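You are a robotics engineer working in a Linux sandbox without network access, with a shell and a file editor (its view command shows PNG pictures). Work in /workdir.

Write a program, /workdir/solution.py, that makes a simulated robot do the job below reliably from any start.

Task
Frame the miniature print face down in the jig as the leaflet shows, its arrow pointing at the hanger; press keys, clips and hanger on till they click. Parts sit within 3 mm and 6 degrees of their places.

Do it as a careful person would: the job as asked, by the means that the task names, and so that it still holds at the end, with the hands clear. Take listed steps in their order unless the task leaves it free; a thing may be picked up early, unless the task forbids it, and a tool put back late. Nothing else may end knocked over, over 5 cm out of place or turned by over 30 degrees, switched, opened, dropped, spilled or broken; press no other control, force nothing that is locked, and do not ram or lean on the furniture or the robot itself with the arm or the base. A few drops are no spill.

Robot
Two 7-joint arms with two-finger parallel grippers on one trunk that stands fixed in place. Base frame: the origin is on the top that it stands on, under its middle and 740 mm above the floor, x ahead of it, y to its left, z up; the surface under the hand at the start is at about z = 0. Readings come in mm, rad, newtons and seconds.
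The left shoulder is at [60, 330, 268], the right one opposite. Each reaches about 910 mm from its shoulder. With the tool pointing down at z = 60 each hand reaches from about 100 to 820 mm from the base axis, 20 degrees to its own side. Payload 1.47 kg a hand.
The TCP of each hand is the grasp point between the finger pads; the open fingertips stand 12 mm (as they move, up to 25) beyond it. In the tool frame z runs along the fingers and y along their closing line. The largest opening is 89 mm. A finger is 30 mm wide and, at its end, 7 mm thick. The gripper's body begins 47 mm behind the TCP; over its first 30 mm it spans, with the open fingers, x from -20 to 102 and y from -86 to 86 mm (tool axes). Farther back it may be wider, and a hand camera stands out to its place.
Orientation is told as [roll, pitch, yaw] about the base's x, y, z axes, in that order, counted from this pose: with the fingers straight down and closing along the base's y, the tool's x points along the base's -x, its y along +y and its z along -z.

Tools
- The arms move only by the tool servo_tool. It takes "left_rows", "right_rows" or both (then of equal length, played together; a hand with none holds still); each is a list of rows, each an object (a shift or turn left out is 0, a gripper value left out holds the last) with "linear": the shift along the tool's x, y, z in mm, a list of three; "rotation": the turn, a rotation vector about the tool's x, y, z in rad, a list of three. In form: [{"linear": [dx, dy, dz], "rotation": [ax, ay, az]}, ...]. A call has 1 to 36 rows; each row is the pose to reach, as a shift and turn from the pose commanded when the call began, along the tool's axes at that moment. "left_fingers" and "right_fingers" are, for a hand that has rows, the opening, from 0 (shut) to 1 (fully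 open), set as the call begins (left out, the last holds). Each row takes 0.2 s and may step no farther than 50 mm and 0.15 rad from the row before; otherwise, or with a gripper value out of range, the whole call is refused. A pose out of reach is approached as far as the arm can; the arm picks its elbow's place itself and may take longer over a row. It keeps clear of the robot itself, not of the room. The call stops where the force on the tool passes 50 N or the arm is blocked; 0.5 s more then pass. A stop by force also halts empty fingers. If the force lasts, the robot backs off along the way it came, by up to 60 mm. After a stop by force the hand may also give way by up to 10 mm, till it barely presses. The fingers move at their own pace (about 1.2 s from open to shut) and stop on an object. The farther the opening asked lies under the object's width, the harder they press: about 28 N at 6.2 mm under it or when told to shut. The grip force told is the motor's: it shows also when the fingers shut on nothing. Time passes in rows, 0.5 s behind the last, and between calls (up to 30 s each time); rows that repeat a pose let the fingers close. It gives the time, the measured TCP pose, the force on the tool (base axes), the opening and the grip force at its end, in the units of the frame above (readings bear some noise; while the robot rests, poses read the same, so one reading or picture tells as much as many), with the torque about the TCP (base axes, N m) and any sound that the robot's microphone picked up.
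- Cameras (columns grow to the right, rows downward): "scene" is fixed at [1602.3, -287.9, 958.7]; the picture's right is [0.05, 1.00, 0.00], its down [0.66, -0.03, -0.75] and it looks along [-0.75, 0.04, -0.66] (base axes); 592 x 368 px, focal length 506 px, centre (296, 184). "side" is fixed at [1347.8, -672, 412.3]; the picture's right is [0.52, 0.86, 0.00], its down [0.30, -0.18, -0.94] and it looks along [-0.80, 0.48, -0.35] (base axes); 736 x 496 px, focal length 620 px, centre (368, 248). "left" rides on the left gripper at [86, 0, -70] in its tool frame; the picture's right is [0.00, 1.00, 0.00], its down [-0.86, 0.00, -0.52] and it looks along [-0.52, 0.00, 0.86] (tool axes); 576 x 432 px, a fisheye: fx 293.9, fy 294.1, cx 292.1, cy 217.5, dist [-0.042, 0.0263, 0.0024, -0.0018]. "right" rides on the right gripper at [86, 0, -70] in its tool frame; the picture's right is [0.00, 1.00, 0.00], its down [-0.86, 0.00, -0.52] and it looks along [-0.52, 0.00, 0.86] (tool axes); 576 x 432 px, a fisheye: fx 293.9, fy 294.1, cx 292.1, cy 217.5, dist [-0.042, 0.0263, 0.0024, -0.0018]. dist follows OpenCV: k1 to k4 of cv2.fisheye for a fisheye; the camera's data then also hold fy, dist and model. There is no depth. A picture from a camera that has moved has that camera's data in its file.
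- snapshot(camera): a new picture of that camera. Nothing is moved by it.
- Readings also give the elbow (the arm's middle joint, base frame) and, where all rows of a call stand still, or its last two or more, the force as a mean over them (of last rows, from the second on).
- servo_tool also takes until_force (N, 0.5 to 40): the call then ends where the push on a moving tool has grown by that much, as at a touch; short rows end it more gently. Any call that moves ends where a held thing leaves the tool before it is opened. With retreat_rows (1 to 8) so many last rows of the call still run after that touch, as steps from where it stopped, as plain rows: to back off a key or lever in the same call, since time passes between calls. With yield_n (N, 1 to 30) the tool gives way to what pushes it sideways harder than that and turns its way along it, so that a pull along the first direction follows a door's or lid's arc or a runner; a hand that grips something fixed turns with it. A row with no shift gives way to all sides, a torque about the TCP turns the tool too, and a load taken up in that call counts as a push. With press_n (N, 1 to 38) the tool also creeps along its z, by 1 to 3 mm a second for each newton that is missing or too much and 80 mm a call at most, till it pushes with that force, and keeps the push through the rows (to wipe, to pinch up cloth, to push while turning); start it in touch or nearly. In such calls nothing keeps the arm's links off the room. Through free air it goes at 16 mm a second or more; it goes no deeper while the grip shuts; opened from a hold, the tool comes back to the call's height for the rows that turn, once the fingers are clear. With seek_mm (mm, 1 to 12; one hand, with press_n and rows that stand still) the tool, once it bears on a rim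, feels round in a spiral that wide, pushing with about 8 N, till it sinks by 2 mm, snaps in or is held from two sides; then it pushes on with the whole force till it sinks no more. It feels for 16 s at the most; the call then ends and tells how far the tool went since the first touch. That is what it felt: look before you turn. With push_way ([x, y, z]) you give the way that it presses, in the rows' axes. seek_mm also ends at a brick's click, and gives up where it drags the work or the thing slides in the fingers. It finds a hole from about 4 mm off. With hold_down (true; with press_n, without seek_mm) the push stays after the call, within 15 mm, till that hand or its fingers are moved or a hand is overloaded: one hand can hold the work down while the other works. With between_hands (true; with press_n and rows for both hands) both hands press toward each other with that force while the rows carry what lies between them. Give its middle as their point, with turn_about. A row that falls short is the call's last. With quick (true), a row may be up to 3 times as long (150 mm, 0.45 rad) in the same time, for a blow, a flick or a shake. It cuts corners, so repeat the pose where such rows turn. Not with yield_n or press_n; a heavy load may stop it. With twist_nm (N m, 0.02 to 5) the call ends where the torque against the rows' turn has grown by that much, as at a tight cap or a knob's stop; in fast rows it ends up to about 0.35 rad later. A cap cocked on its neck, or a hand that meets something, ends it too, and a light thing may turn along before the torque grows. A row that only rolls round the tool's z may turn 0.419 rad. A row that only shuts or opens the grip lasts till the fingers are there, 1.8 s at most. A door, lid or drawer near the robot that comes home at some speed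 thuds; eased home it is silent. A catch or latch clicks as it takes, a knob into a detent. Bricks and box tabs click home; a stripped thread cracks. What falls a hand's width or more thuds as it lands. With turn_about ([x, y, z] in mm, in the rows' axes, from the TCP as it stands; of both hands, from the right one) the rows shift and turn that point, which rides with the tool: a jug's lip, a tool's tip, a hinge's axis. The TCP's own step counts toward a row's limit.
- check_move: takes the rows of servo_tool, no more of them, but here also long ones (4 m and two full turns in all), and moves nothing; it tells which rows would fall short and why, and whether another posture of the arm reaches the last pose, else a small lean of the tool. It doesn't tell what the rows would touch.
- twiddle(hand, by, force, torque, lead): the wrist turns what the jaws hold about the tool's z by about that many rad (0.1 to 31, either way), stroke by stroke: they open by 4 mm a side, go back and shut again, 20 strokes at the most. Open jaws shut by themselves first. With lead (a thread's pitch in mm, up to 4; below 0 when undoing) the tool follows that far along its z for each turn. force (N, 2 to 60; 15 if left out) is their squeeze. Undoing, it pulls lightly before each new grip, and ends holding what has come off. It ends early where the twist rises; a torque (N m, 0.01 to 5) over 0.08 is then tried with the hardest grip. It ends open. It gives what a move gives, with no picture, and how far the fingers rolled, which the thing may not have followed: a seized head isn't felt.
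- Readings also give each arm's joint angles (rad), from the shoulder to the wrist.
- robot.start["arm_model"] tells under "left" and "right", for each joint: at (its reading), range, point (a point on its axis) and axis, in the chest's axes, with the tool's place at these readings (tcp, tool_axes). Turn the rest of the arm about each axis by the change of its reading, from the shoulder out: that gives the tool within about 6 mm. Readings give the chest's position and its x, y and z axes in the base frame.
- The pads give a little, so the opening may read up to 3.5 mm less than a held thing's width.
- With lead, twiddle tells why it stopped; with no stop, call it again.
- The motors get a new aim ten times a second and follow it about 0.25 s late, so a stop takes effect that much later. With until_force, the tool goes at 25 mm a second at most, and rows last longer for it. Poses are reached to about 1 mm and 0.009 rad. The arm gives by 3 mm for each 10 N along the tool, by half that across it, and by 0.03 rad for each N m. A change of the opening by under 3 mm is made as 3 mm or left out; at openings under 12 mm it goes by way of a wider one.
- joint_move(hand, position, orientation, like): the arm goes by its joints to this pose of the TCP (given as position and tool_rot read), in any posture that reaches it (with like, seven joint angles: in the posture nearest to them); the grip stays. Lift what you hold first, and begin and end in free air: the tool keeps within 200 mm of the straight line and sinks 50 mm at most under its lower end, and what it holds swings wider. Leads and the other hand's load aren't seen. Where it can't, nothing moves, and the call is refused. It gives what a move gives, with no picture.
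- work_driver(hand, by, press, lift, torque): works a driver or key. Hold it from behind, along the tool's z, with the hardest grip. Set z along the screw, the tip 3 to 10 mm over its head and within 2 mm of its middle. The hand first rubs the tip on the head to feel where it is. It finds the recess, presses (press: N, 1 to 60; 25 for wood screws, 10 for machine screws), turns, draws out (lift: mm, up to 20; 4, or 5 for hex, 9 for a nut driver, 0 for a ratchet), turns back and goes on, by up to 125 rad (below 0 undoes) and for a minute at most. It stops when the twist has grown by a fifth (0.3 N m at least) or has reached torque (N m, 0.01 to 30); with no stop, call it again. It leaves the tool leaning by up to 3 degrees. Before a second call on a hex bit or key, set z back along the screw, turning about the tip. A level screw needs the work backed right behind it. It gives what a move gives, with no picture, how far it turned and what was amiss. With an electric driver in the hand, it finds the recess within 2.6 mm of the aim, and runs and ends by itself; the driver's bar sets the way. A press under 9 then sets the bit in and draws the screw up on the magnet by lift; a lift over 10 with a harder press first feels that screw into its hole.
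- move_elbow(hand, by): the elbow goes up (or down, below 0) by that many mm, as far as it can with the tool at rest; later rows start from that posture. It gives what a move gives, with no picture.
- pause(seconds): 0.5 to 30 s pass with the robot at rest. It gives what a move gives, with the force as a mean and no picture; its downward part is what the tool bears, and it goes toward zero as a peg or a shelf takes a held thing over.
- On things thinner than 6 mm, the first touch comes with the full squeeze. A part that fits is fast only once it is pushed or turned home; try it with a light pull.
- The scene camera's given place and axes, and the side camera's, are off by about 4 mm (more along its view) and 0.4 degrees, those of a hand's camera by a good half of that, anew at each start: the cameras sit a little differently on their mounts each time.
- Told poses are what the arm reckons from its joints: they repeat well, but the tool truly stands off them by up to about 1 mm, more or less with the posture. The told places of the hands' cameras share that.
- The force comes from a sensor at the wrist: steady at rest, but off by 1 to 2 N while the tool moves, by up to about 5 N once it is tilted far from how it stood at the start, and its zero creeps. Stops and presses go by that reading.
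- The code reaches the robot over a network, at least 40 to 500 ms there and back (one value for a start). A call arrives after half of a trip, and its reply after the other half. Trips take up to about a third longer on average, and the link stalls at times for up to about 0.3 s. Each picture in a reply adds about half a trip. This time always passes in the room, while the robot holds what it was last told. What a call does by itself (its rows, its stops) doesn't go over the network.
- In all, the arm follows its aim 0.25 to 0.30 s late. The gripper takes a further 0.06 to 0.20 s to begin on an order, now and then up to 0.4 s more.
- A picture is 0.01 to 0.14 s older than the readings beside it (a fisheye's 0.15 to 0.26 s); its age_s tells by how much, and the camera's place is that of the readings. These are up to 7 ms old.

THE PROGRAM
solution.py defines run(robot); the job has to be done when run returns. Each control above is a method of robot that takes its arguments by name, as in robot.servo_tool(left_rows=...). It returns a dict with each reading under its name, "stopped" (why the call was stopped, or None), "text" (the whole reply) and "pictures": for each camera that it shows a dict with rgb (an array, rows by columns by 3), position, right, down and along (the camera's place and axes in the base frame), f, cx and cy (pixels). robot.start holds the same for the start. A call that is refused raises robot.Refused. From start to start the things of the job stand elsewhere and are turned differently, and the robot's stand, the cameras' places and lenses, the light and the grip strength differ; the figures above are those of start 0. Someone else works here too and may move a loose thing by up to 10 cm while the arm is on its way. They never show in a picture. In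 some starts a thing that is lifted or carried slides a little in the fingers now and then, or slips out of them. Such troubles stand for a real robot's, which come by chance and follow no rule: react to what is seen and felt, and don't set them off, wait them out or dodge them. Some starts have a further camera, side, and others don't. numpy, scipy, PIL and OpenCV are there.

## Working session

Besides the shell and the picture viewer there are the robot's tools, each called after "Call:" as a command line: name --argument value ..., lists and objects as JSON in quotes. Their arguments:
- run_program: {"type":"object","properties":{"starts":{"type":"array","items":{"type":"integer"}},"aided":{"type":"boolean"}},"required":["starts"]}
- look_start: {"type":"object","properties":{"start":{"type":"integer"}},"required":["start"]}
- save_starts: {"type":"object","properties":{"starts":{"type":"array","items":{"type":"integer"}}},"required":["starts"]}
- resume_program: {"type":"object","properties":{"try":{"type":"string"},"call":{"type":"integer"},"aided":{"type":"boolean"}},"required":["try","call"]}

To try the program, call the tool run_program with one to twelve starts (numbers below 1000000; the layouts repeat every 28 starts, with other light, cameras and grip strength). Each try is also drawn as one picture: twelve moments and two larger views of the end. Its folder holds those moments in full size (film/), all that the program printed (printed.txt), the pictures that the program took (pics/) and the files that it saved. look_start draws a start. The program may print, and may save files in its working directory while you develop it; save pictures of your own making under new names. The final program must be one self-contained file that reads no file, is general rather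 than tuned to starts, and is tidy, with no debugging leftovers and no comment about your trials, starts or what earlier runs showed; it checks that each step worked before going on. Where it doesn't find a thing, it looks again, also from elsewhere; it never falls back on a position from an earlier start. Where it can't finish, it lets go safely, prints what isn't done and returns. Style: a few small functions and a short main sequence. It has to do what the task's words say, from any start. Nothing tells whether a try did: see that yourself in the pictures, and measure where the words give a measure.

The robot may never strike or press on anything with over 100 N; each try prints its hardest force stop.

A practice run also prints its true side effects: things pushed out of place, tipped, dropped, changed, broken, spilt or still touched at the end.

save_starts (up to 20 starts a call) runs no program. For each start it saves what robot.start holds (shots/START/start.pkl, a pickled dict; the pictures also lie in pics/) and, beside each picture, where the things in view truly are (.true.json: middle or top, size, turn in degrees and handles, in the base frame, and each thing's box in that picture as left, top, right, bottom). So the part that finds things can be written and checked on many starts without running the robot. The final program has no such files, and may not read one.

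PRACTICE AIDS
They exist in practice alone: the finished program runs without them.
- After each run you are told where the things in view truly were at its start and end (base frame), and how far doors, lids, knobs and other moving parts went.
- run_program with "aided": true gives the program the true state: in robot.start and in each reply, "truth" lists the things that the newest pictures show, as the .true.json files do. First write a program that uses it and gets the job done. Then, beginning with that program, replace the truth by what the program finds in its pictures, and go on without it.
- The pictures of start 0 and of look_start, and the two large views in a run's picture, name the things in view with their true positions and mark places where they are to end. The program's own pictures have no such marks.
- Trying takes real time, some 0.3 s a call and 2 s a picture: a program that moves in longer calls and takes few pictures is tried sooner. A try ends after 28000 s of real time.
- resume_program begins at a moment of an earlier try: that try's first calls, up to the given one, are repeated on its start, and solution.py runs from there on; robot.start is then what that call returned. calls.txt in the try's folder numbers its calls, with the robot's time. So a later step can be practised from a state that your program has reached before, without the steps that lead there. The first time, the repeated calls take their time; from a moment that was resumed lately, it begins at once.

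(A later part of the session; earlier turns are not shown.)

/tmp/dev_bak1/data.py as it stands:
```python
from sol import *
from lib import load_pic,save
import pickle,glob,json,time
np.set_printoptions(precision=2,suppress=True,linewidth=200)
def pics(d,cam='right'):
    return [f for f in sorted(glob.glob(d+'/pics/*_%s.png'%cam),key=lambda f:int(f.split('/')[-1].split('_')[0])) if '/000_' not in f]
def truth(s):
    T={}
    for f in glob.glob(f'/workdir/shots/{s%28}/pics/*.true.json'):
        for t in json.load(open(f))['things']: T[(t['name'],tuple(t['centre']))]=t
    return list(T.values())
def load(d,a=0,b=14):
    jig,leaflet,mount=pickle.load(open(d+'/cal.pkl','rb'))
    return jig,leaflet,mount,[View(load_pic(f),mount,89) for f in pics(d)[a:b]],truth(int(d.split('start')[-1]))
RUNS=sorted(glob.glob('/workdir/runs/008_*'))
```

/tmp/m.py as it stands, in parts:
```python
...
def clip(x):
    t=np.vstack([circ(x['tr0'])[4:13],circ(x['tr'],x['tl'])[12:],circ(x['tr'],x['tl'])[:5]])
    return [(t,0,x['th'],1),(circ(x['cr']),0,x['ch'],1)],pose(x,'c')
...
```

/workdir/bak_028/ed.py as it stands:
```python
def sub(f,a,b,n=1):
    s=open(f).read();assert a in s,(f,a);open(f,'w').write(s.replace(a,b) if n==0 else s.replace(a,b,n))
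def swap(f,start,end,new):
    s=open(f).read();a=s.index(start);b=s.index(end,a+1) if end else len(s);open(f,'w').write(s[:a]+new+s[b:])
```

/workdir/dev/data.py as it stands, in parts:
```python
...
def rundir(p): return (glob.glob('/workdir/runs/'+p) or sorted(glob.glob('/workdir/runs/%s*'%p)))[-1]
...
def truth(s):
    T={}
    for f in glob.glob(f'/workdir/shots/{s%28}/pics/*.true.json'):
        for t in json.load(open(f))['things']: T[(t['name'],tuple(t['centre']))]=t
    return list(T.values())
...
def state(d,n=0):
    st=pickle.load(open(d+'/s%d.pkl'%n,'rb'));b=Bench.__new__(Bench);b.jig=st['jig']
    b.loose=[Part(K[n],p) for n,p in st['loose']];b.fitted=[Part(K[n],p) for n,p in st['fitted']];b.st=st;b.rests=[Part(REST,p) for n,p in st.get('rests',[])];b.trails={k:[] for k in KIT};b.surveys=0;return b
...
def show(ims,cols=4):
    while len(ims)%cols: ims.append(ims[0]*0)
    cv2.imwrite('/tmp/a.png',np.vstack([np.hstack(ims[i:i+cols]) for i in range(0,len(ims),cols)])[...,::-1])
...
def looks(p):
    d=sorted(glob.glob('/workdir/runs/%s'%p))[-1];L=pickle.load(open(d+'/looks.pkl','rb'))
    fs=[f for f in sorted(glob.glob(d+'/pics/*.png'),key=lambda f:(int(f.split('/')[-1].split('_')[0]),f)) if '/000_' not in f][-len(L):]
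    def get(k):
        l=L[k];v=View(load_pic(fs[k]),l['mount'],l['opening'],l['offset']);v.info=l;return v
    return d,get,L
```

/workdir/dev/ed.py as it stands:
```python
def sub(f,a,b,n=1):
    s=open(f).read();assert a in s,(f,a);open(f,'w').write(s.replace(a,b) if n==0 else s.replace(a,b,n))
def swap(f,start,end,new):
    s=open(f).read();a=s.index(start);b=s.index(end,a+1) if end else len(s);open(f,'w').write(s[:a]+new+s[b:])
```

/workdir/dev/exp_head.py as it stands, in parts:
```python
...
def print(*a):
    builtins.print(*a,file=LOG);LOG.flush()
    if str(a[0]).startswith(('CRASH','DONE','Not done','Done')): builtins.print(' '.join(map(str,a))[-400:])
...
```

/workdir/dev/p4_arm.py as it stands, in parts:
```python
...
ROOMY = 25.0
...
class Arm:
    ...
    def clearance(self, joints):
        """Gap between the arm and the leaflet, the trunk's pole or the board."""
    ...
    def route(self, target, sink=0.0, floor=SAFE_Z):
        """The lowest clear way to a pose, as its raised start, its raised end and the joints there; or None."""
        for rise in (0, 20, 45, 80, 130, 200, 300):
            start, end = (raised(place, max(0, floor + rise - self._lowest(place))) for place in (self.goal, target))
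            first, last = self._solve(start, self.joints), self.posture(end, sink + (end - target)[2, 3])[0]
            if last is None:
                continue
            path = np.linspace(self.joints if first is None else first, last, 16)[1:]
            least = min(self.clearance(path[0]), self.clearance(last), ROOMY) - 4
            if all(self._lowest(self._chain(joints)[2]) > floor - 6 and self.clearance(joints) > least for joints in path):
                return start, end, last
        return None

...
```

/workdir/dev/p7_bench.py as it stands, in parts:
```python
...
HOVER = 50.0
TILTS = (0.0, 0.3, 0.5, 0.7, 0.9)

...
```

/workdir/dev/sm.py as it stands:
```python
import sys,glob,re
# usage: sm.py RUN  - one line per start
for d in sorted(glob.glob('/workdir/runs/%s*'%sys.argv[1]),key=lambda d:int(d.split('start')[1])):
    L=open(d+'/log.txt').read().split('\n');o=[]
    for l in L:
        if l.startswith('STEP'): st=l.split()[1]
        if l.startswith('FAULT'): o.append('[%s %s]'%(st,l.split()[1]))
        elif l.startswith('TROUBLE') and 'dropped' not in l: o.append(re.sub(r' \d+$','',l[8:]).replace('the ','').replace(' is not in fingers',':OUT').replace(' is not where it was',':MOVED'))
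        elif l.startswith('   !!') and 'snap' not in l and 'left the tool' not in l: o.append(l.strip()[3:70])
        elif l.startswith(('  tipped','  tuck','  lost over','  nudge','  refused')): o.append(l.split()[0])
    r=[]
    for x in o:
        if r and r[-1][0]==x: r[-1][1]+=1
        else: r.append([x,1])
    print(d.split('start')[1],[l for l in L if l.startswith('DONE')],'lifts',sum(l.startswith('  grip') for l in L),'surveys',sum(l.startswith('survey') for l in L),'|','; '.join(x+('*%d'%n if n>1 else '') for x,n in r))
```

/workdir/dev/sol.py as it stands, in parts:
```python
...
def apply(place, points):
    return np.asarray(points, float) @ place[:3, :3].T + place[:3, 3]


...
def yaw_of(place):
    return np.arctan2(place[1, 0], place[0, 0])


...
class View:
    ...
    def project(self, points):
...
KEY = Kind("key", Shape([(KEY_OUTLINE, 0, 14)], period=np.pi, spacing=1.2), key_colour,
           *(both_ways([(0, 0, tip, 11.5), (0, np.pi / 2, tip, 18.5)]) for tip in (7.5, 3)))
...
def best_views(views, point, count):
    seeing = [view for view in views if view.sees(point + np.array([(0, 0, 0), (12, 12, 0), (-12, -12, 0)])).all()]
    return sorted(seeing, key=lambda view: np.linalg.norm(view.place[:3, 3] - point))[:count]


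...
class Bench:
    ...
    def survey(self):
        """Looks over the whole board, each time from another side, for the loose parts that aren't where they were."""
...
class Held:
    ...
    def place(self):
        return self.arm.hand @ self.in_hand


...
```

View /tmp/a.png

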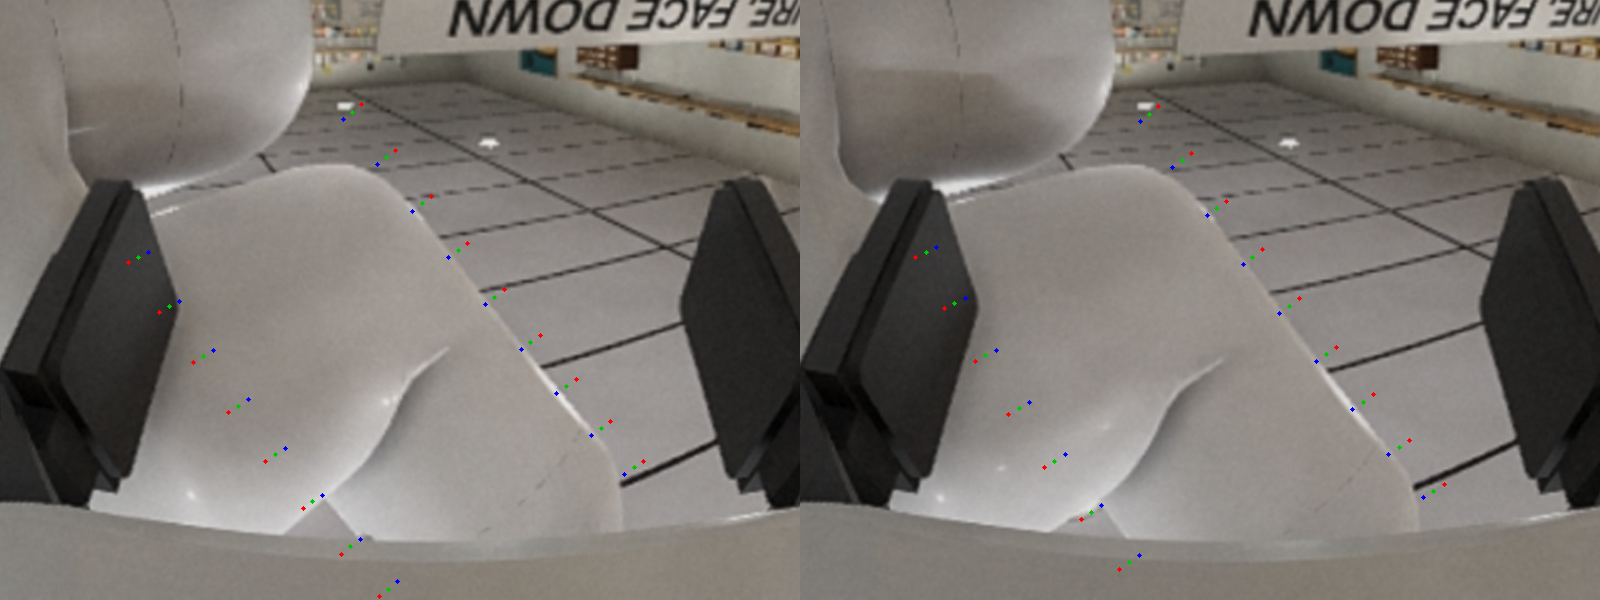

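```bash
cd /workdir/dev; python3 - <<'E'
from ed import *
sub('p4_arm.py','least = min(self.clearance(path[0]), self.clearance(last), ROOMY) - 4','least = 0.8 * min(self.clearance(path[0]), self.clearance(last), ROOMY) - 1')
sub('p7_bench.py','TILTS = (0.0, 0.3, 0.5, 0.7, 0.9)','TILTS = (0.0, 0.3, 0.5, 0.7, 0.85, 1.0)')
E
awk '/^STEP 4/,/^STEP 6/' ../runs/031_start13/log.txt | grep -v '^  \(held\|line\|rail\)' | tr '\n' '~' | sed 's/~   #/ #/g' | tr '~' '\n' | cut -c1-200; grep -c 'key is not in the fingers' ../runs/*/log.txt | grep -v ':0'
```

```text
STEP 4 key call 331 #79
  pick key support 0.86 [-0.23 -0.04  0.01  0.01] cost 0.0 tilt 0.0 width 11 twist -0.014
  grip 12.0 21.2 [ 0.11 -0.19  0.1 ] twist -0.005 #80
FAULT transit key [92. 51. 65.]
TROUBLE dropped 345 #81
  lost at [ 559.82 -160.74   74.06] #82 #83 #84 #85 #86 #87 #88 #89 #90 #91
gone [] #92 #93 #94
  examine 3 [532.59 -83.36   9.  ] [9.] key:0.88 fallen key:0.46 fallen key:0.34
survey backing:0.61 mat:0.78 hanger:0.63 clip:0.60 clip:0.58 clip:0.53 clip:0.52 key:0.65 key:0.64 key:0.55 pane:0.50 key:0.88 missing ['print'] #95
  pick key support 0.91 [-0.04  0.12 -0.02  0.  ] cost 0.0 tilt 0.0 width 11 twist -0.415
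  grip 12.0 20.9 [ 0.49 -0.17 -0.07] twist -0.429 #96 #97 #98
  down 5.712500000000006 [0.21 0.12]
  press 6 [ 553.  -177.9   66.4] [ 0.5 -0.1  1. ]
  top [0.74 0.18 0.4 ]
   !! ['heard: snap']
  press 14 [ 555.2 -177.5   65.4] [ 0.8  0.3 11.9]
STEP 5 key call 420 #99
  pick key support 0.78 [ 0.21  0.16  0.01 -0.01] cost 0.0 tilt 0.0 width 11 twist 0.0
  grip 12.0 20.3 [-0.17  0.08  0.  ] twist 0.005 #100 #101 #102
  down -0.08749999999999147 [0.13 0.11]
  top [0.45 0.07 0.4 ]
   !! ['heard: snap']
  press 14 [ 508.6 -345.    65.3] [-2.   0.  14.9]
STEP 6 key call 445
../runs/024_start14/log.txt:1
../runs/029_start19/log.txt:1
../runs/029_start25/log.txt:1
```

```bash
cd /workdir/dev; f(){ grep -v '^  \(held\|line\|rail\)' | tr '\n' '~' | sed 's/~   #/ #/g' | tr '~' '\n' | cut -c1-170; }; awk '/^STEP 6/,/^STEP 8/' ../runs/031_start13/log.txt | f;  grep -B2 -A9 'key is not in the fingers' ../runs/029_start19/log.txt ../runs/029_start25/log.txt -h | f; grep -h examine ../runs/029_start19/log.txt ../runs/029_start25/log.txt ../runs/028*/log.txt | grep ' key'
```

```text
STEP 6 key call 445 #103
  pick key support 0.85 [ 0.1  -0.05 -0.04 -0.  ] cost 0.0 tilt 0.0 width 11 twist 0.016
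  grip 12.0 19.5 [0.1  0.04 0.02] twist 0.021 #104 #105 #106
  down -0.08749999999999147 [ 0.38 -0.19]
  top [-0.05  0.22 -0.6 ]
  press 14 [ 615.8 -238.3   65.3] [ 0.8 -0.5 12.1]
  press 22 [ 615.8 -238.3   65.3] [-0.5 -0.2 21.8]
  press 30 [ 615.8 -238.3   65.2] [-0.2 -0.2 30.7]
  press 38 [ 615.7 -238.3   65.2] [ 0.5  0.6 36.9]
  press 38 [ 615.7 -238.3   65.2] [ 1.4  0.  37.9]
  top [-2.65  0.02 -0.5 ]
  press 14 [ 613.2 -238.4   65.4] [-0.6 -0.4 13. ]
  press 22 [ 613.2 -238.4   65.4] [ 0.3 -0.1 21.7]
  press 30 [ 613.2 -238.4   65.4] [-0.5  0.5 29.9]
  press 38 [ 613.3 -238.4   65.4] [ 2.7  0.1 36.3]
  press 38 [ 613.3 -238.4   65.4] [ 1.6 -0.1 38.1]
  top [ 2.45  0.52 -0.5 ]
  press 14 [ 617.9 -238.3   65.3] [ 1.4  0.5 13.4]
  press 22 [ 617.9 -238.3   65.3] [ 0.1 -0.2 21.8]
  press 30 [ 617.9 -238.3   65.2] [ 1.5  0.1 28.8]
  press 38 [ 617.9 -238.3   65.2] [-0.1  0.5 38.7]
  press 38 [ 617.8 -238.3   65.2] [ 2.   0.3 37.8] #107
  dark 0.6789567
  result key 0.73/69 [ 0.21  0.77  1.13  0.33  0.56 -1.42]
STEP 7 key call 495 #108
  pick key support 0.83 [ 0.9  -0.42  0.07 -0.02] cost 1.1 tilt 0.3 width 11 twist -0.923
  grip 12.0 19.9 [0.05 0.18 0.34] twist -0.89 #109
  spot 2.2658577973956553
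  put down [  22. -165.] -0.434195125890934 #110
  pick key support 0.89 [-1.04 -0.35 -0.01 -0.  ] cost 0.0 tilt 0.0 width 11 twist 0.033
  grip 12.0 19.9 [-0.05  0.2   0.22] twist 0.037 #111 #112 #113 #114
  down 5.612500000000011 [-0.03 -0.55]
  press 6 [ 446.5 -283.8   66.4] [-1.  -0.6  6.1]
  top [0.24 0.33 0.6 ]
   !! ['heard: snap']
  press 14 [ 447.7 -284.3   65.2] [ 0.   0.5 13.1]
STEP 8 pane call 541
  pick key support 0.85 [-0.12  0.05 -0.07 -0.  ] cost 0.0 tilt 0.0 width 11 twist -0.511
  grip 4.0 0.0 [ 0.1  -0.15 -0.22] twist -0.456
TROUBLE the key is not in the fingers 229 #45
  lost at [519.12   1.33   8.93] #46 #47 #48 #49 #50 #51 #52
--
  pick key support 0.82 [-0.19  0.24  0.06  0.  ] cost 0.0 tilt 0.0 width 11 twist 0.045
  grip 4.1 0.2 [-0.27 -0.03 -0.45] twist 0.052
TROUBLE the key is not in the fingers 221 #48
  lost at [495.37 -44.99   9.06] #49 #50 #51 #52 #53 #54 #55
  examine 3 [445.35  29.41   9.  ] [9.] key:0.87 fallen key:0.39 fallen key:0.26
  examine 3 [ 495.35 -112.48    9.  ] [9.] key:0.90 fallen key:0.41 fallen key:0.31
  examine [ 620.46 -165.05    9.  ] key:0.46 fallen key:0.77 fallen key:0.39
  examine [ 637.41 -152.98    9.  ] key:0.90 fallen key:0.41 fallen key:0.32
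  examine [ 586.82 -106.28    9.  ] key:0.30 fallen key:0.30 fallen key:0.69
  examine [581.06 -92.86   9.  ] key:0.78 fallen key:0.42 fallen key:0.33
  examine [ 558.24 -408.19    9.  ] key:0.35 fallen key:0.28 fallen key:0.33
  examine [ 560.37 -404.51    9.  ] key:0.26 fallen key:0.30 fallen key:0.30
  examine [ 592.13 -160.87    9.  ] key:0.29 fallen key:0.27 fallen key:0.31
  examine [ 569.09 -393.59    9.  ] key:0.28 fallen key:0.25 fallen key:0.28
  examine [ 559.02 -402.36    9.  ] key:0.25 fallen key:0.28 fallen key:0.26
  examine [ 557.51 -403.72    9.  ] key:0.24 fallen key:0.30 fallen key:0.30
  examine [ 553.62 -407.53    9.  ] key:0.33 fallen key:0.27 fallen key:0.29
  examine [ 566.5  -394.29    9.  ] key:0.43 fallen key:0.26 fallen key:0.27
  examine [ 421.12 -174.37    9.  ] key:0.35 fallen key:0.37 fallen key:0.35
  examine [ 520.13 -382.63    9.  ] key:0.28 fallen key:0.29 fallen key:0.29
  examine [ 568.27 -394.37    9.  ] key:0.29 fallen key:0.27 fallen key:0.29
  examine [ 559.34 -402.92    9.  ] key:0.25 fallen key:0.34 fallen key:0.38
  examine [ 622.75 -527.01    9.  ] key:0.30 fallen key:0.33 fallen key:0.36
  examine [ 555.76 -406.18    9.  ] key:0.29 fallen key:0.27 fallen key:0.29
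  examine [ 614.59 -134.05    9.  ] key:0.24 fallen key:0.26 fallen key:0.76
  examine [ 613.01 -125.06    9.  ] key:0.96 fallen key:0.40 fallen key:0.30
  examine [ 651.87 -360.61    9.  ] key:0.46 fallen key:0.81 fallen key:0.40
  examine [ 666.99 -359.38    9.  ] key:0.93 fallen key:0.43 fallen key:0.31
```

```bash
cd /workdir/dev; f(){ grep -v '^  \(held\|line\|rail\)' | tr '\n' '~' | sed 's/~   #/ #/g' | tr '~' '\n' | cut -c1-190; }; awk '1;/^STEP 1/{exit}' ../runs/031_start13/log.txt | f; cat > t.py <<'E'
from data import *
d=rundir('031_start13')
for n in(0,1,4,5,6,7): print(n,[np.r_[p.place[:3,3],yaw_of(p.place)*57].round(0).tolist() for p in state(d,n).loose if p.kind is KEY])
print([(t['centre'],t.get('turn_deg'),t.get('size')) for t in truth(13) if 'key' in t['name']]); print(truth(13)[0])
E
python3 t.py; grep -o 'butterfly key[^;]*' ../runs/031_start13/printed.txt | head
```

```text
PLAN {0: 'transit', 4: 'transit', 11: 'lift', 10: 'line', 12: 'snapped', 15: 'line'} #0 #1 #2 #3 #4 #5
leaflet 2 0.8693881 [ 5.58  7.05 -3.68  0.    0.02 -0.01] #6 #7 #8 #9 #10 #11 #12 #13 #14 #15
gone []
survey long rai:0.68 long rai:0.65 short ra:0.68 short ra:0.66 backing:0.61 mat:0.78 pane:0.46 hanger:0.63 clip:0.60 clip:0.58 clip:0.53 clip:0.52 key:0.65 key:0.65 key:0.64 key:0.55 missing
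STEP 0 long rail call 51 #16
  pick long rail support 0.22 [ 1.04 -4.15 -0.04 -0.02] cost 0.0 tilt 0.0 width 30 twist 0.117
TROUBLE the long rail is not where it was 55 #17 #18 #19 #20 #21 #22 #23 #24 #25 #26 #27
gone ['pane']
survey long rai:0.68 short ra:0.68 short ra:0.66 backing:0.61 mat:0.78 hanger:0.63 clip:0.60 clip:0.58 clip:0.53 clip:0.52 key:0.65 key:0.65 key:0.64 key:0.55 long rai:0.69 pane:0.50 missing
  pick long rail support 0.95 [-0.17 -0.19  0.04 -0.  ] cost 0.0 tilt 0.0 width 30 twist -0.014
  grip 30.0 27.8 [ 0.11 -0.05 -0.04] twist -0.005 #29
FAULT transit long rail [  6. -29.  65.]
TROUBLE dropped 105 #30
  lost at [ 555.6  -278.07   73.75] #31 #32 #33 #34 #35 #36 #37 #38 #39 #40
gone []
survey long rai:0.68 short ra:0.68 short ra:0.66 backing:0.61 mat:0.78 hanger:0.63 clip:0.60 clip:0.58 clip:0.53 clip:0.52 key:0.65 key:0.65 key:0.64 key:0.55 pane:0.50 long rai:0.46 missing
  pick long rail support 0.91 [-0.42 -0.17  0.03 -0.  ] cost 0.0 tilt 0.0 width 30 twist 0.016
  grip 30.0 27.0 [-0.25 -0.15  0.27] twist 0.017 #42
  spot 2.330794325753855
  put down [ 67. 195.] 0.297549532696598 #43 #44 #45 #46 #47 #48 #49 #50 #51 #52
gone []
survey long rai:0.68 short ra:0.68 short ra:0.66 backing:0.61 mat:0.78 hanger:0.63 clip:0.60 clip:0.58 clip:0.53 clip:0.52 key:0.65 key:0.65 key:0.64 key:0.55 pane:0.50 long rai:0.46 missing
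  pick long rail support 0.92 [-0.29 -0.07  0.09 -0.  ] cost 0.0 tilt 0.0 width 30 twist 0.024
  grip 30.0 27.2 [ 0.35 -0.05  0.11] twist 0.03 #54 #55 #56
  lower 0 0.9 0.5090322749295808 [0.54 0.65] #57
  result long rail 0.97/342 [ 0.29 -0.57  0.42 -0.17 -0.16 -0.07]
STEP 1 long rail call 212
0 [[577.0, -109.0, 9.0, 132.0], [752.0, -326.0, 9.0, 118.0], [818.0, -324.0, 9.0, 141.0], [390.0, 120.0, 9.0, 123.0]]
1 [[577.0, -109.0, 9.0, 132.0], [752.0, -326.0, 9.0, 118.0], [818.0, -324.0, 9.0, 141.0], [389.0, 120.0, 9.0, 123.0]]
4 [[577.0, -109.0, 9.0, 132.0], [752.0, -326.0, 9.0, 118.0], [818.0, -324.0, 9.0, 141.0], [389.0, 120.0, 9.0, 123.0]]
5 [[818.0, -324.0, 9.0, 142.0], [390.0, 120.0, 9.0, 125.0], [532.0, -83.0, 9.0, 113.0]]
6 [[818.0, -324.0, 9.0, 142.0], [532.0, -83.0, 9.0, 113.0]]
7 [[818.0, -324.0, 9.0, 142.0]]
[([818.0, -324.0, 16.0], None, [22.0, 22.0, 14.0]), ([752.0, -326.0, 16.0], None, [22.0, 22.0, 14.0]), ([389.0, 120.0, 16.0], None, [22.0, 22.0, 14.0]), ([577.0, -109.0, 16.0], None, [22.0, 22.0, 14.0])]
{'name': 'short frame rail', 'centre': [728.0, -562.0, 21.0], 'size': [116.0, 35.0, 24.0], 'yaw': -15.0, 'tilt': 0, 'foot_top_z': [9.0, 33.0], 'box': [16, 254, 43, 298]}
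```

```bash
cd /workdir/dev; for r in 024 027 028 029 031; do for d in ../runs/${r}_*; do awk -v d=${d##*/} '/^  pick/{k=$2" "$3} /^  grip/{g=$2; n++} /^FAULT/{f=1} /^TROUBLE/{ if(!f && ($0~/not in the fingers/||$0~/slipped/||$0~/badly/)) print d, k, "grip", g, "|", $0; f=0} /SLID/{s++} END{print d, "lifts",n,"slid",s+0 > "/tmp/l_" d}' $d/log.txt; done; done; cat /tmp/l_02[479]* | awk '{n+=$3; s+=($5>0)}END{print NR,n,s}'
```

```text
024_start1 pane support grip 52.8 | TROUBLE pane: the pane is not in the fingers 266
024_start1 pane support grip 52.8 | TROUBLE pane: the pane is not in the fingers 309
024_start1 pane support grip 52.8 | TROUBLE pane: the pane is not in the fingers 352
024_start12 clip support grip 6.1 | TROUBLE clip: the clip is not in the fingers 435
024_start14 key support grip 5.2 | TROUBLE key: the key is not in the fingers 156
024_start3 clip support grip 6.1 | TROUBLE clip: the clip is not in the fingers 530
024_start9 backing support grip 48.4 | TROUBLE print: the backing is not in the fingers 685
028_start11 backing support grip 54.9 | TROUBLE the backing is not in the fingers 230
028_start2 short rail grip 29.9 | TROUBLE the short rail is not in the fingers 238
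028_start2 backing support grip 54.8 | TROUBLE the backing is not in the fingers 729
028_start4 short rail grip 30.0 | TROUBLE the short rail is not in the fingers 107
028_start4 short rail grip 30.0 | TROUBLE the short rail is not in the fingers 181
028_start4 short rail grip 30.0 | TROUBLE the short rail is not in the fingers 242
028_start4 backing support grip 54.8 | TROUBLE the backing is not in the fingers 1025
029_start19 key support grip 4.0 | TROUBLE the key is not in the fingers 229
029_start23 short rail grip 29.9 | TROUBLE the short rail is not in the fingers 132
029_start25 key support grip 4.1 | TROUBLE the key is not in the fingers 221
029_start25 pane support grip 52.7 | TROUBLE the pane is not in the fingers 344
031_start19 key support grip 11.9 | TROUBLE the key has slipped in the fingers 357
031_start4 short rail grip 30.0 | TROUBLE the short rail is not in the fingers 136
031_start4 fallen hanger grip 28.7 | TROUBLE the fallen hanger is not in the fingers 1244
031_start7 backing support grip 21.6 | TROUBLE the backing is not in the fingers 499
031_start8 fallen clip grip 23.9 | TROUBLE the fallen clip is not in the fingers 156
28 467 13
```

```bash
cd /workdir/dev; for r in 024 027 028 029 031; do for d in ../runs/${r}_*; do awk -v d=${d##*/} '/^  pick/{k=$2; if($3!="support")k=k"_"$3; f=0} /^  grip/{print "L",k} /SLID/{if(!f)print "S",k,d; f=1}' $d/log.txt; done; done > /tmp/sl.txt; awk '{print $1,$2}' /tmp/sl.txt | sort | uniq -c; grep '^S' /tmp/sl.txt | grep -E 'key|clip|hanger' | tr '\n' ';'; f(){ tr '\n' '~' | sed 's/~   #/ #/g' | tr '~' '\n' | cut -c1-190; }; grep -B14 -A16 'key has slipped' ../runs/031_start19/log.txt | f
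```

```text
     75 L backing
    142 L clip
     20 L face-up_print
      3 L fallen_clip
      1 L fallen_hanger
      9 L fallen_key
     32 L hanger
    196 L key
    101 L long_rail
     32 L mat
     39 L pane
     13 L print
    117 L short_rail
      1 S backing
     11 S clip
      8 S hanger
      6 S key
      1 S long_rail
      1 S pane
      5 S short_rail
S hanger 024_start12;S hanger 024_start14;S clip 024_start5;S clip 024_start6;S hanger 024_start8;S hanger 027_start3;S key 028_start13;S clip 029_start15;S clip 029_start15;S key 029_start20;S clip 029_start20;S clip 029_start23;S hanger 029_start23;S key 029_start25;S clip 029_start25;S key 029_start27;S hanger 031_start11;S key 031_start19;S clip 031_start19;S clip 031_start4;S clip 031_start4;S hanger 031_start4;S key 031_start7;S hanger 031_start8;S clip 031_start9;  top [-0.17  0.14  0.  ]
   !! ['heard: snap']
  press 14 [ 508.  -344.4   65.1] [-1.8  0.7 15.7]
STEP 6 key call 341 #75
  pick key support 0.82 [ 0.21  0.06 -0.09  0.  ] cost 0.0 tilt 0.0 width 11 twist 0.031
  grip 11.9 19.4 [-0.02 -0.2   0.2 ] twist 0.037 #76
  held SLID 0.65 [-0.14 -0.37 -0.14 -0.    0.31  0.14] 0.76 [-0.43 -0.36 -0.43  0.    0.46  0.14] #77
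  held  0.56 [ 0.08  0.01 -0.02  0.   -0.26  0.03] 0.56 [-0.07  0.01 -0.24  0.   -0.52  0.03]
  line 0.80/777 base [-1.18  0.38  0.15  0.13] miss [ 0.31 -0.95  4.04 -0.15 -0.44 -0.04] #78
  held  0.41 [-0.03  0.12 -0.01  0.   -0.17  0.02] 0.40 [-0.09  0.07 -0.12  0.   -0.46  0.07]
TROUBLE the key has slipped in the fingers 357 #79
  spot 0.8262272117034377
  put down [  46. -120.] -0.7445943584325132 #80 #81 #82 #83 #84 #85 #86 #87 #88 #89
gone ['pane']
survey backing:0.47 mat:0.76 face-up :0.51 hanger:0.61 clip:0.58 clip:0.56 clip:0.52 clip:0.49 key:0.66 key:0.59 pane:0.42 missing [] #90
```

```bash
cd /workdir/dev; f(){ tr '\n' '~' | sed 's/~   #/ #/g' | tr '~' '\n' | cut -c1-170; }; python3 sm.py 029; python3 sm.py 027; grep -m1 -B12 -A3 TROUBLE ../runs/029_start21/log.txt | f; grep -l 'left the tool' ../runs/*/log.txt | tr '\n' ' '
```

```text
15 ['DONE 17 []'] lifts 19 surveys 2 | 
16 ['DONE 17 []'] lifts 21 surveys 2 | 
17 ['DONE 17 []'] lifts 19 surveys 1 | 
18 ['DONE 17 []'] lifts 20 surveys 3 | short rail:MOVED
19 ['DONE 15 []'] lifts 19 surveys 7 | refused; key:OUT; refused; no clip is in sight and free*6
20 ['DONE 17 []'] lifts 20 surveys 2 | refused
21 ['DONE 15 []'] lifts 19 surveys 7 | right arm was stopped on its way; no clip is in sight and free*6
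22 ['DONE 17 []'] lifts 19 surveys 2 | 
23 ['DONE 17 []'] lifts 19 surveys 3 | short rail:OUT; no hanger is in sight and free
25 ['DONE 17 []'] lifts 21 surveys 4 | key:OUT; pane:OUT
26 ['DONE 17 []'] lifts 17 surveys 1 | 
27 ['DONE 17 []'] lifts 22 surveys 2 | short rail:MOVED
0 ['DONE long rail long rail short rail backing mat print pane hanger clip clip clip clip key key key key'] lifts 4 surveys 4 | refused; no free spot for hanger; refused; ['the right forearm leant on something, up to 19 N']; tipped
3 ['DONE long rail long rail short rail short rail backing mat print pane hanger clip clip clip clip key key key key'] lifts 3 surveys 5 | no free spot for key; no free spot for clip; no free spot for hanger
5 ['DONE long rail long rail short rail short rail backing mat print pane hanger clip clip clip clip key key key key'] lifts 3 surveys 5 | no free spot for key; no free spot for clip; no free spot for hanger
6 ['DONE long rail long rail short rail short rail backing mat pane hanger clip clip clip clip key key key key'] lifts 3 surveys 4 | no free spot for key; no free spot for clip
   #83
  held  0.82 [ 0.04 -0.01 -0.02 -0.   -0.08 -0.02] 0.82 [ 0.04 -0.01 -0.04 -0.   -0.08 -0.02]
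  line 0.88/291 base [ 0.16 -0.19  1.23 -0.09] miss [-0.06  0.29  0.27 -0.16  0.02  0.06]
  lower 0.29999999999999716 [ 0.62 -0.71]
  probe -0.3999999999999986 1.1000000073122322
STEP 12 clip call 425 #84
  pick clip support 0.93 [-0.22  0.66  0.1   0.01] cost 0.0 tilt 0.0 width 12 twist 0.033
  grip 12.5 27.8 [-0.   -0.03 -0.2 ] twist 0.037 #85
  held  0.89 [-0.36 -0.02 -0.17 -0.   -0.18 -0.24] 0.87 [-0.31 -0.04 -0.54 -0.   -1.39 -0.18]
   !! ['stopped (right hand): the held thing left the tool; the commanded pose is now the measured one']
TROUBLE the right arm was stopped on its way 436 #86
  lost at [ 550.96 -172.17   66.64] #87
../runs/024_start4/log.txt ../runs/029_start21/log.txt ../runs/029_start23/log.txt ../runs/029_start25/log.txt ../runs/031_start4/log.txt 
```

```bash
cd /workdir/dev; cat > t.py <<'E'
from data import *
d,get,L=looks('031_start13');ims=[]
for k,p in((79,(577,-109)),(95,(752,-326)),(99,(390,120)),(103,(532,-83)),(92,(532,-83)),(93,(532,-83)),(94,(532,-83)),(80,None),(96,None),(100,None),(104,None),(112,None)):
    v=get(k);pt=np.array([*p,17.]) if p else apply(v.hand@v.info['in_hand'],(0,0,7))
    c=v.project(pt[None])[0];im=cv2.getRectSubPix(v.rgb,(66,66),(float(c[0]),float(c[1])));im=np.clip((im/110)**.8*255,0,255).astype(np.uint8)
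    im=cv2.resize(im,None,fx=5,fy=5,interpolation=cv2.INTER_CUBIC);cv2.putText(im,str(k),(3,14),0,.5,(255,0,0),2);ims.append(im)
show(ims,4)
E
python3 t.py
```

```text
(no output)
```

View /tmp/a.png

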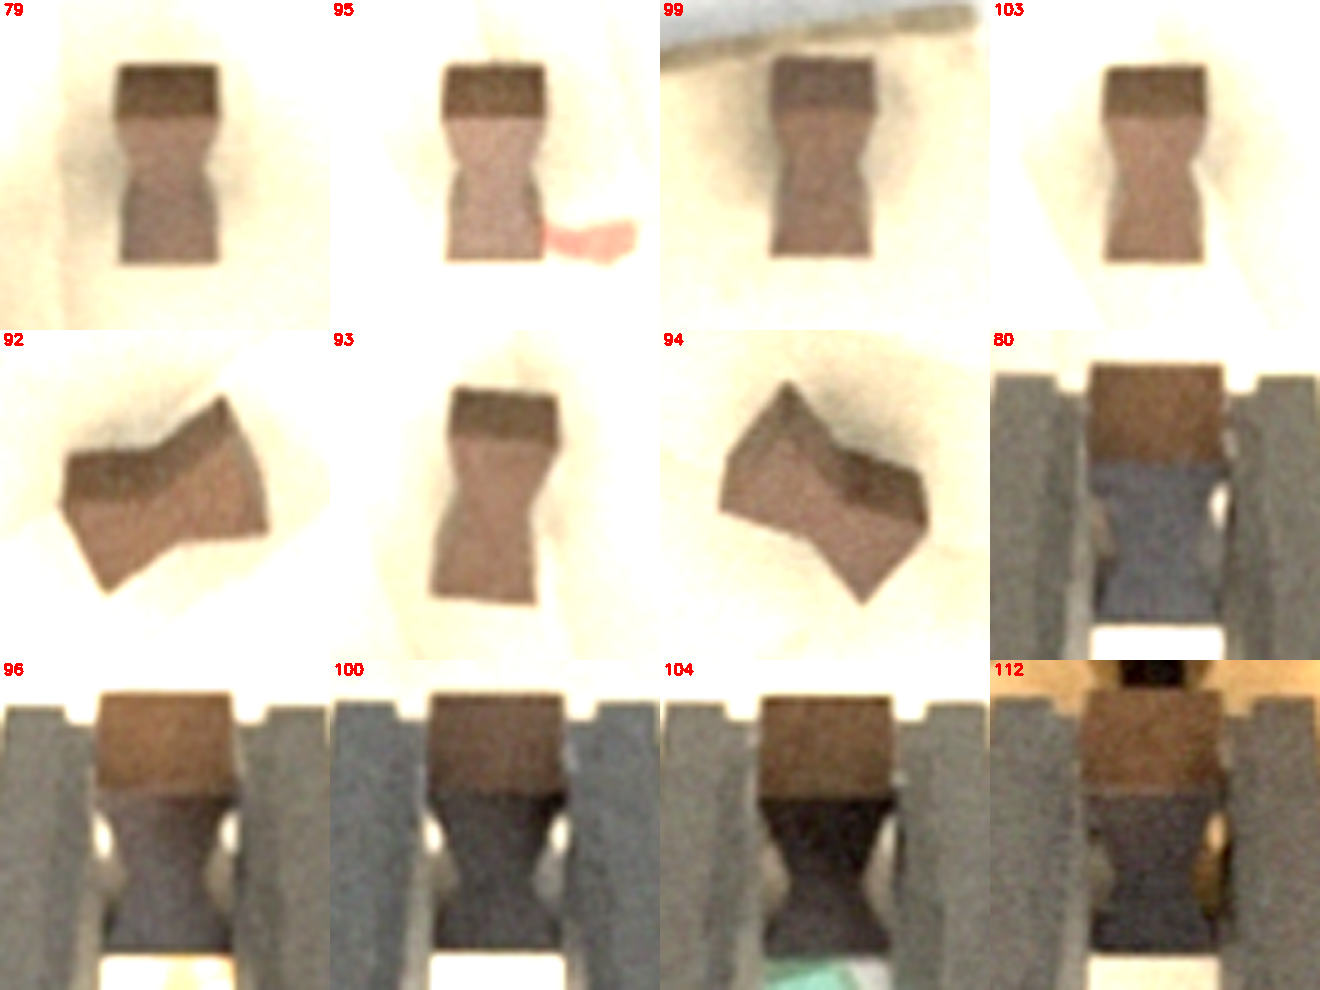

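```bash
cd /workdir/dev
cat > f.sh <<'E'
grep -v '^  \(held\|line\|rail\)' | tr '\n' '~' | sed -E 's/~   #([0-9]+)(~   #[0-9]+)*~   #([0-9]+)/ #\1-\3/g; s/~   #/ #/g' | tr '~' '\n' | sed -E 's/^survey.*missing/survey missing/' | cut -c1-170
E
for s in 8 11; do awk '/^STEP 5/,/^STEP 6/' ../runs/031_start$s/log.txt | sh f.sh; done; awk '/^STEP 7/,0' ../runs/031_start7/log.txt | sh f.sh | head -40
```

```text
STEP 5 key call 456 #107
  pick key support 0.81 [ 0.11  0.41 -0.01 -0.01] cost 0.0 tilt 0.0 width 11 twist -0.028
  grip 12.0 27.7 [ 0.12  0.19 -0.08] twist -0.031 #108-110
FAULT line key [-78. -43.  41.]
  lost over the seat
  top [ 0.97  0.02 11.2 ]
TROUBLE the key stands too high to be pressed 479 #111-121
gone [] #122-124
  examine 3 [300.2    1.68  21.21] [ 9. 11.] hanger:0.28 fallen hanger:0.26 fallen hanger:0.34 #125-127
  examine 3 [377.73 -87.59  20.44] [ 9. 21.] hanger:0.36 fallen hanger:0.27 fallen hanger:0.41 #128-130
  examine 3 [ 553.06 -177.7    40.6 ] [23. 41.] key:0.41 fallen key:0.42 fallen key:0.49 #131-133
  examine 3 [ 505.94 -348.28   23.22] [23. 41.] key:0.29 fallen key:0.37 fallen key:0.35 #134-136
  examine 3 [ 648.22 -195.27   23.11] [ 9. 23.] key:0.94 fallen key:0.53 fallen key:0.34 #137-139
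  examine 3 [ 559.49 -401.48    9.  ] [ 9. 19.] key:0.28 fallen key:0.32 fallen key:0.40 #140-142
  examine 3 [ 592.81 -134.24   23.44] [ 9. 23.] key:0.89 fallen key:0.43 fallen key:0.34 #143-145
  examine 3 [ 566.98 -393.67    9.  ] [ 9. 19.] key:0.29 fallen key:0.27 fallen key:0.29 #146-148
  examine 3 [ 592.54 -135.12   23.39] [ 9. 23.] key:0.89 fallen key:0.44 fallen key:0.32 #149-151
  examine 3 [ 507.51 -353.21   41.14] [23. 41.] key:0.32 fallen key:0.42 fallen key:0.40 #152-154
  examine 3 [ 591.81 -159.15    9.  ] [9.] key:0.31 fallen key:0.26 fallen key:0.25
survey missing ['hanger', 'key'] #155
  pick key support 0.78 [ 0.16  0.23  0.07 -0.01] cost 0.0 tilt 0.0 width 11 twist -0.03
  grip 12.0 20.3 [-0.03 -0.21  0.14] twist -0.035 #156-161
  down 17.512500000000003 [2.7  2.98]
  press 6 [ 512.  -342.2   82.9] [-0.3  1.5  5.4]
  seek 7.9125000000000085 [ 4.36 10.34] stopped in row 6 (right hand): it sank and bears again, or is held from two sides; the commanded pose is now the measured one
  press 6 [ 512.9 -336.6   74.1] [0.5 0.9 4.7]
TROUBLE the key doesn't go into its place 659 #162
  spot 1.208190017991125
  put down [  22. -120.] -0.663182455980099 #163-172
gone [] #173-175
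  examine 3 [303.26   3.41  21.01] [ 9. 21.] hanger:0.30 fallen hanger:0.24 fallen hanger:0.37 #176-178
  examine 3 [ 594.61 -131.95   22.92] [ 9. 23.] key:0.91 fallen key:0.42 fallen key:0.33 #179-181
  examine 3 [ 553.   -176.99   40.74] [41.] key:0.44 fallen key:0.27 fallen key:0.33 #182-184
  examine 3 [ 631.21 -328.92   23.02] [ 9. 23.] key:0.90 fallen key:0.41 fallen key:0.44 #185-187
  examine 3 [ 622.7  -525.08    9.  ] [ 9. 19.] key:0.31 fallen key:0.36 fallen key:0.32 #188-190
  examine 3 [ 566.54 -393.42    9.  ] [ 9. 19.] key:0.27 fallen key:0.30 fallen key:0.30 #191-193
  examine 3 [ 558.44 -401.61    9.  ] [ 9. 19.] key:0.27 fallen key:0.31 fallen key:0.40 #194-196
  examine 3 [ 594.6  -131.89   22.89] [ 9. 23.] key:0.91 fallen key:0.44 fallen key:0.33 #197-199
  examine 3 [ 558.11 -401.94    9.  ] [ 9. 19.] key:0.26 fallen key:0.29 fallen key:0.34 #200-202
  examine 3 [ 507.27 -345.88   25.15] [23. 41.] key:0.32 fallen key:0.27 fallen key:0.31
survey missing ['hanger', 'key'] #203
  pick key support 0.82 [-0.22 -0.39  0.04 -0.  ] cost 0.0 tilt 0.0 width 11 twist 0.016
  grip 12.0 27.8 [-0.01 -0.37 -0.03] twist 0.014 #204-207
  down 8.8125 [-0.06  0.06]
   !! ['heard: snap']
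  press 6 [ 508.4 -345.6   73.7] [-1.2  0.2  5.6]
  seek 7.212500000000006 [-2.93 -0.59] None
  press 6 [ 505.  -346.6   73.5] [ 0.7 -0.6  6.7]
STEP 6 key call 830
STEP 5 key call 312 #74
  pick key support 0.83 [-0.3   0.03  0.08 -0.  ] cost 0.0 tilt 0.0 width 11 twist 0.192
  grip 12.0 21.0 [ 0.11 -0.39  0.13] twist 0.192 #75-77
FAULT line key [-78. -44.  40.]
  lost over the seat
  top [ 0.52  0.3  12.8 ]
TROUBLE the key stands too high to be pressed 335 #78-88
gone ['pane'] #89-91
  examine 3 [ 612.33 -115.06   23.46] [ 9. 23.] key:0.90 fallen key:0.40 fallen key:0.34 #92-94
  examine 3 [ 668.64 -210.26   22.67] [ 9. 23.] key:0.95 fallen key:0.44 fallen key:0.37 #95-97
  examine 3 [ 668.83 -214.79   22.74] [ 9. 23.] key:0.96 fallen key:0.51 fallen key:0.34 #98-100
  examine 3 [ 568.53 -391.99    9.  ] [ 9. 19.] key:0.30 fallen key:0.26 fallen key:0.26 #101-103
  examine 3 [ 552.   -177.18   40.61] [23. 41.] key:0.47 fallen key:0.31 fallen key:0.37 #104-106
  examine 3 [ 606.87 -117.28   23.5 ] [9.] key:0.90 fallen key:0.54 fallen key:0.30 #107-109
  examine 3 [ 552.95 -407.06    9.  ] [ 9. 19.] key:0.28 fallen key:0.32 fallen key:0.25 #110-112
  examine 3 [ 506.78 -344.56   23.06] [23. 41.] key:0.30 fallen key:0.48 fallen key:0.24
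survey missing ['print', 'key'] #113
  pick key support 0.82 [-0.18 -0.7   0.04 -0.01] cost 0.0 tilt 0.0 width 11 twist 0.024
  grip 12.0 17.5 [-0.01  0.51 -0.42] twist 0.024 #114-119
  down 18.012500000000003 [4.82 1.68]
  press 6 [ 511.8 -343.2   83.9] [-0.9 -0.4  6. ]
  seek 10.712500000000006 [15.36 -8.03] stopped in row 6 (right hand): it sank and bears again, or is held from two sides; the commanded pose is now the measured one
  press 6 [ 522.7 -353.    76.7] [-1.2 -0.3  5.8]
TROUBLE the key doesn't go into its place 480 #120
  spot 1.910865162561887
  put down [ -5. 120.] -1.888271310380535 #121-130
gone [] #131-133
  examine 3 [ 552.98 -176.78   40.55] [23. 41.] key:0.51 fallen key:0.33 fallen key:0.33 #134-136
  examine 3 [ 442.87 -179.94   23.15] [ 9. 23.] key:0.90 fallen key:0.46 fallen key:0.36 #137-139
  examine 3 [ 666.47 -217.51   23.56] [ 9. 23.] key:0.94 fallen key:0.50 fallen key:0.33 #140-142
  examine 3 [ 667.61 -211.56   22.41] [ 9. 23.] key:0.96 fallen key:0.42 fallen key:0.35 #143-145
  examine 3 [ 507.99 -343.02   40.41] [23. 41.] key:0.33 fallen key:0.35 fallen key:0.44 #146-148
  examine 3 [ 566.77 -393.74    9.  ] [ 9. 19.] key:0.29 fallen key:0.26 fallen key:0.26 #149-151
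  examine 3 [ 591.21 -158.86    9.  ] [9.] key:0.25 fallen key:0.27 fallen key:0.26
survey missing ['print', 'key'] #152
  pick key support 0.81 [-0.37 -0.12  0.02  0.01] cost 0.0 tilt 0.0 width 11 twist 0.066
  grip 12.0 28.6 [-0.13 -0.11  0.7 ] twist 0.063 #153-158
  down 5.612500000000011 [ 0.29 -1.34]
  press 6 [ 510.5 -346.    71.6] [-0.6  0.1  5.3]
   !! ['heard: snap']
  seek 4.4125000000000085 [ 0.72 -1.04] stopped in row 6 (right hand): it sank and bears again, or is held from two sides; the commanded pose is now the measured one
  press 6 [ 510.5 -345.4   70.7] [ 0.3 -0.2  5. ]
STEP 6 key call 625
STEP 7 key call 349 #79
  pick key support 0.82 [0.7  0.46 0.08 0.  ] cost 0.0 tilt 0.0 width 11 twist 0.04
  grip 12.1 21.7 [ 0.14  0.11 -0.17] twist 0.045 #80
FAULT transit key [-14.  63.  65.]
TROUBLE dropped 363 #81
  lost at [ 441.4  -261.37   74.12] #82-91
gone [] #92-94
  examine 3 [ 375.56 -252.92    9.  ] [ 9. 19.] key:0.29 fallen key:0.39 fallen key:0.41 #95-97
  examine 3 [ 376.98 -249.2     9.  ] [ 9. 19.] key:0.29 fallen key:0.35 fallen key:0.35 #98-100
  examine 3 [ 377.25 -247.84    9.  ] [ 9. 19.] key:0.30 fallen key:0.44 fallen key:0.35 #101-103
  examine 3 [ 578.8  -273.21   40.54] [41.] key:0.49 fallen key:0.31 fallen key:0.28 #104-106
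  examine 3 [ 375.2  -252.47    9.  ] [ 9. 19.] key:0.31 fallen key:0.35 fallen key:0.44 #107-109
  examine 3 [ 531.25 -426.75    9.  ] [ 9. 19.] key:0.30 fallen key:0.27 fallen key:0.28 #110-112
  examine 3 [ 522.21 -438.33    9.  ] [ 9. 19.] key:0.28 fallen key:0.31 fallen key:0.40 #113-115
  examine 3 [ 376.42 -252.53    9.  ] [ 9. 19.] key:0.29 fallen key:0.35 fallen key:0.35
survey missing ['key'] #116
  pick backing support 0.88 [-0.45 -0.28 -0.19 -0.01] cost 3.4 tilt 0.0 width 28 twist -0.005
  grip 21.6 0.1 [-0.22 -0.1   0.35] twist -0.01
TROUBLE the backing is not in the fingers 499 #117
  lost at [ 291.85 -193.66   14.53] #118-127
gone ['block'] #128-130
  examine 3 [ 377.43 -247.84    9.  ] [ 9. 19.] key:0.30 fallen key:0.32 fallen key:0.33 #131-133
  examine 3 [ 517.91 -213.12   40.92] [23. 41.] key:0.50 fallen key:0.33 fallen key:0.31 #134-136
  examine 3 [ 579.19 -273.26   40.38] [23. 41.] key:0.42 fallen key:0.40 fallen key:0.49 #137-139
  examine 3 [ 377.9  -248.44    9.  ] [ 9. 19.] key:0.42 fallen key:0.33 fallen key:0.35 #140-142
  examine 3 [ 383.94 -250.27    9.  ] [9.] key:0.27 fallen key:0.34 fallen key:0.31 #143-145
  examine 3 [ 521.07 -439.82    9.  ] [ 9. 19.] key:0.27 fallen key:0.30 fallen key:0.42 #146-148
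  examine 3 [ 532.11 -429.15    9.  ] [ 9. 19.] key:0.30 fallen key:0.28 fallen key:0.30 #149-151
  examine 3 [ 468.56 -381.48   41.33] [41.] key:0.28 fallen key:0.34 fallen key:0.41
survey missing ['key'] #152
  pick backing support 0.94 [-0.21  0.31 -0.37 -0.  ] cost 2.2 tilt 0.0 width 55 twist 0.0
  grip 54.7 26.7 [-0.22  0.15 -0.1 ] twist 0.002 #153
  spot 1.4517324636710376
  put down [ 73. 216.] -0.06281196531071132 #154-163
gone [] #164-166
  examine 3 [ 375.91 -251.98    9.  ] [ 9. 19.] key:0.30 fallen key:0.38 fallen key:0.34 #167-169
  examine 3 [ 578.94 -273.32   40.66] [41.] key:0.42 fallen key:0.32 fallen key:0.28 #170-172
  examine 3 [ 383.99 -249.45    9.  ] [9.] key:0.38 fallen key:0.33 fallen key:0.33 #173-175
  examine 3 [ 378.67 -246.13    9.  ] [ 9. 19.] key:0.33 fallen key:0.35 fallen key:0.34 #176-178
  examine 3 [ 472.21 -379.75   40.08] [23. 41.] key:0.55 fallen key:0.29 fallen key:0.34 #179-181
```

```bash
cd /workdir/dev; cat > t.py <<'E'
from data import *
ims=[]
for r,ks,p in(('031_start7',(92,93,94),(376,-251,20)),('031_start8',(131,132,133),(508,-346,42)),('031_start11',(110,111,112),(508,-345,42))):
  d,get,L=looks(r)
  for k in ks:
    v=get(k);c=v.project(np.array([p],float))[0];im=cv2.getRectSubPix(v.rgb,(130,110),(float(c[0]),float(c[1]))).astype(np.uint8)
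    im=cv2.resize(im,None,fx=3,fy=3,interpolation=cv2.INTER_CUBIC);cv2.putText(im,str(k),(3,14),0,.5,(255,0,0),2);ims.append(im)
d,get,L=looks('031_start2');n=len(L)
for v in best_views([get(k) for k in range(n-32,n)],np.array([574,-360,19.]),3):
    c=v.project(np.array([(574,-360,19)],float))[0];im=cv2.getRectSubPix(v.rgb,(260,220),(float(c[0]),float(c[1]))).astype(np.uint8);ims.append(cv2.resize(im,None,fx=1.5,fy=1.5,interpolation=cv2.INTER_CUBIC))
show(ims,3)
E
python3 t.py
```

```text
(no output)
```

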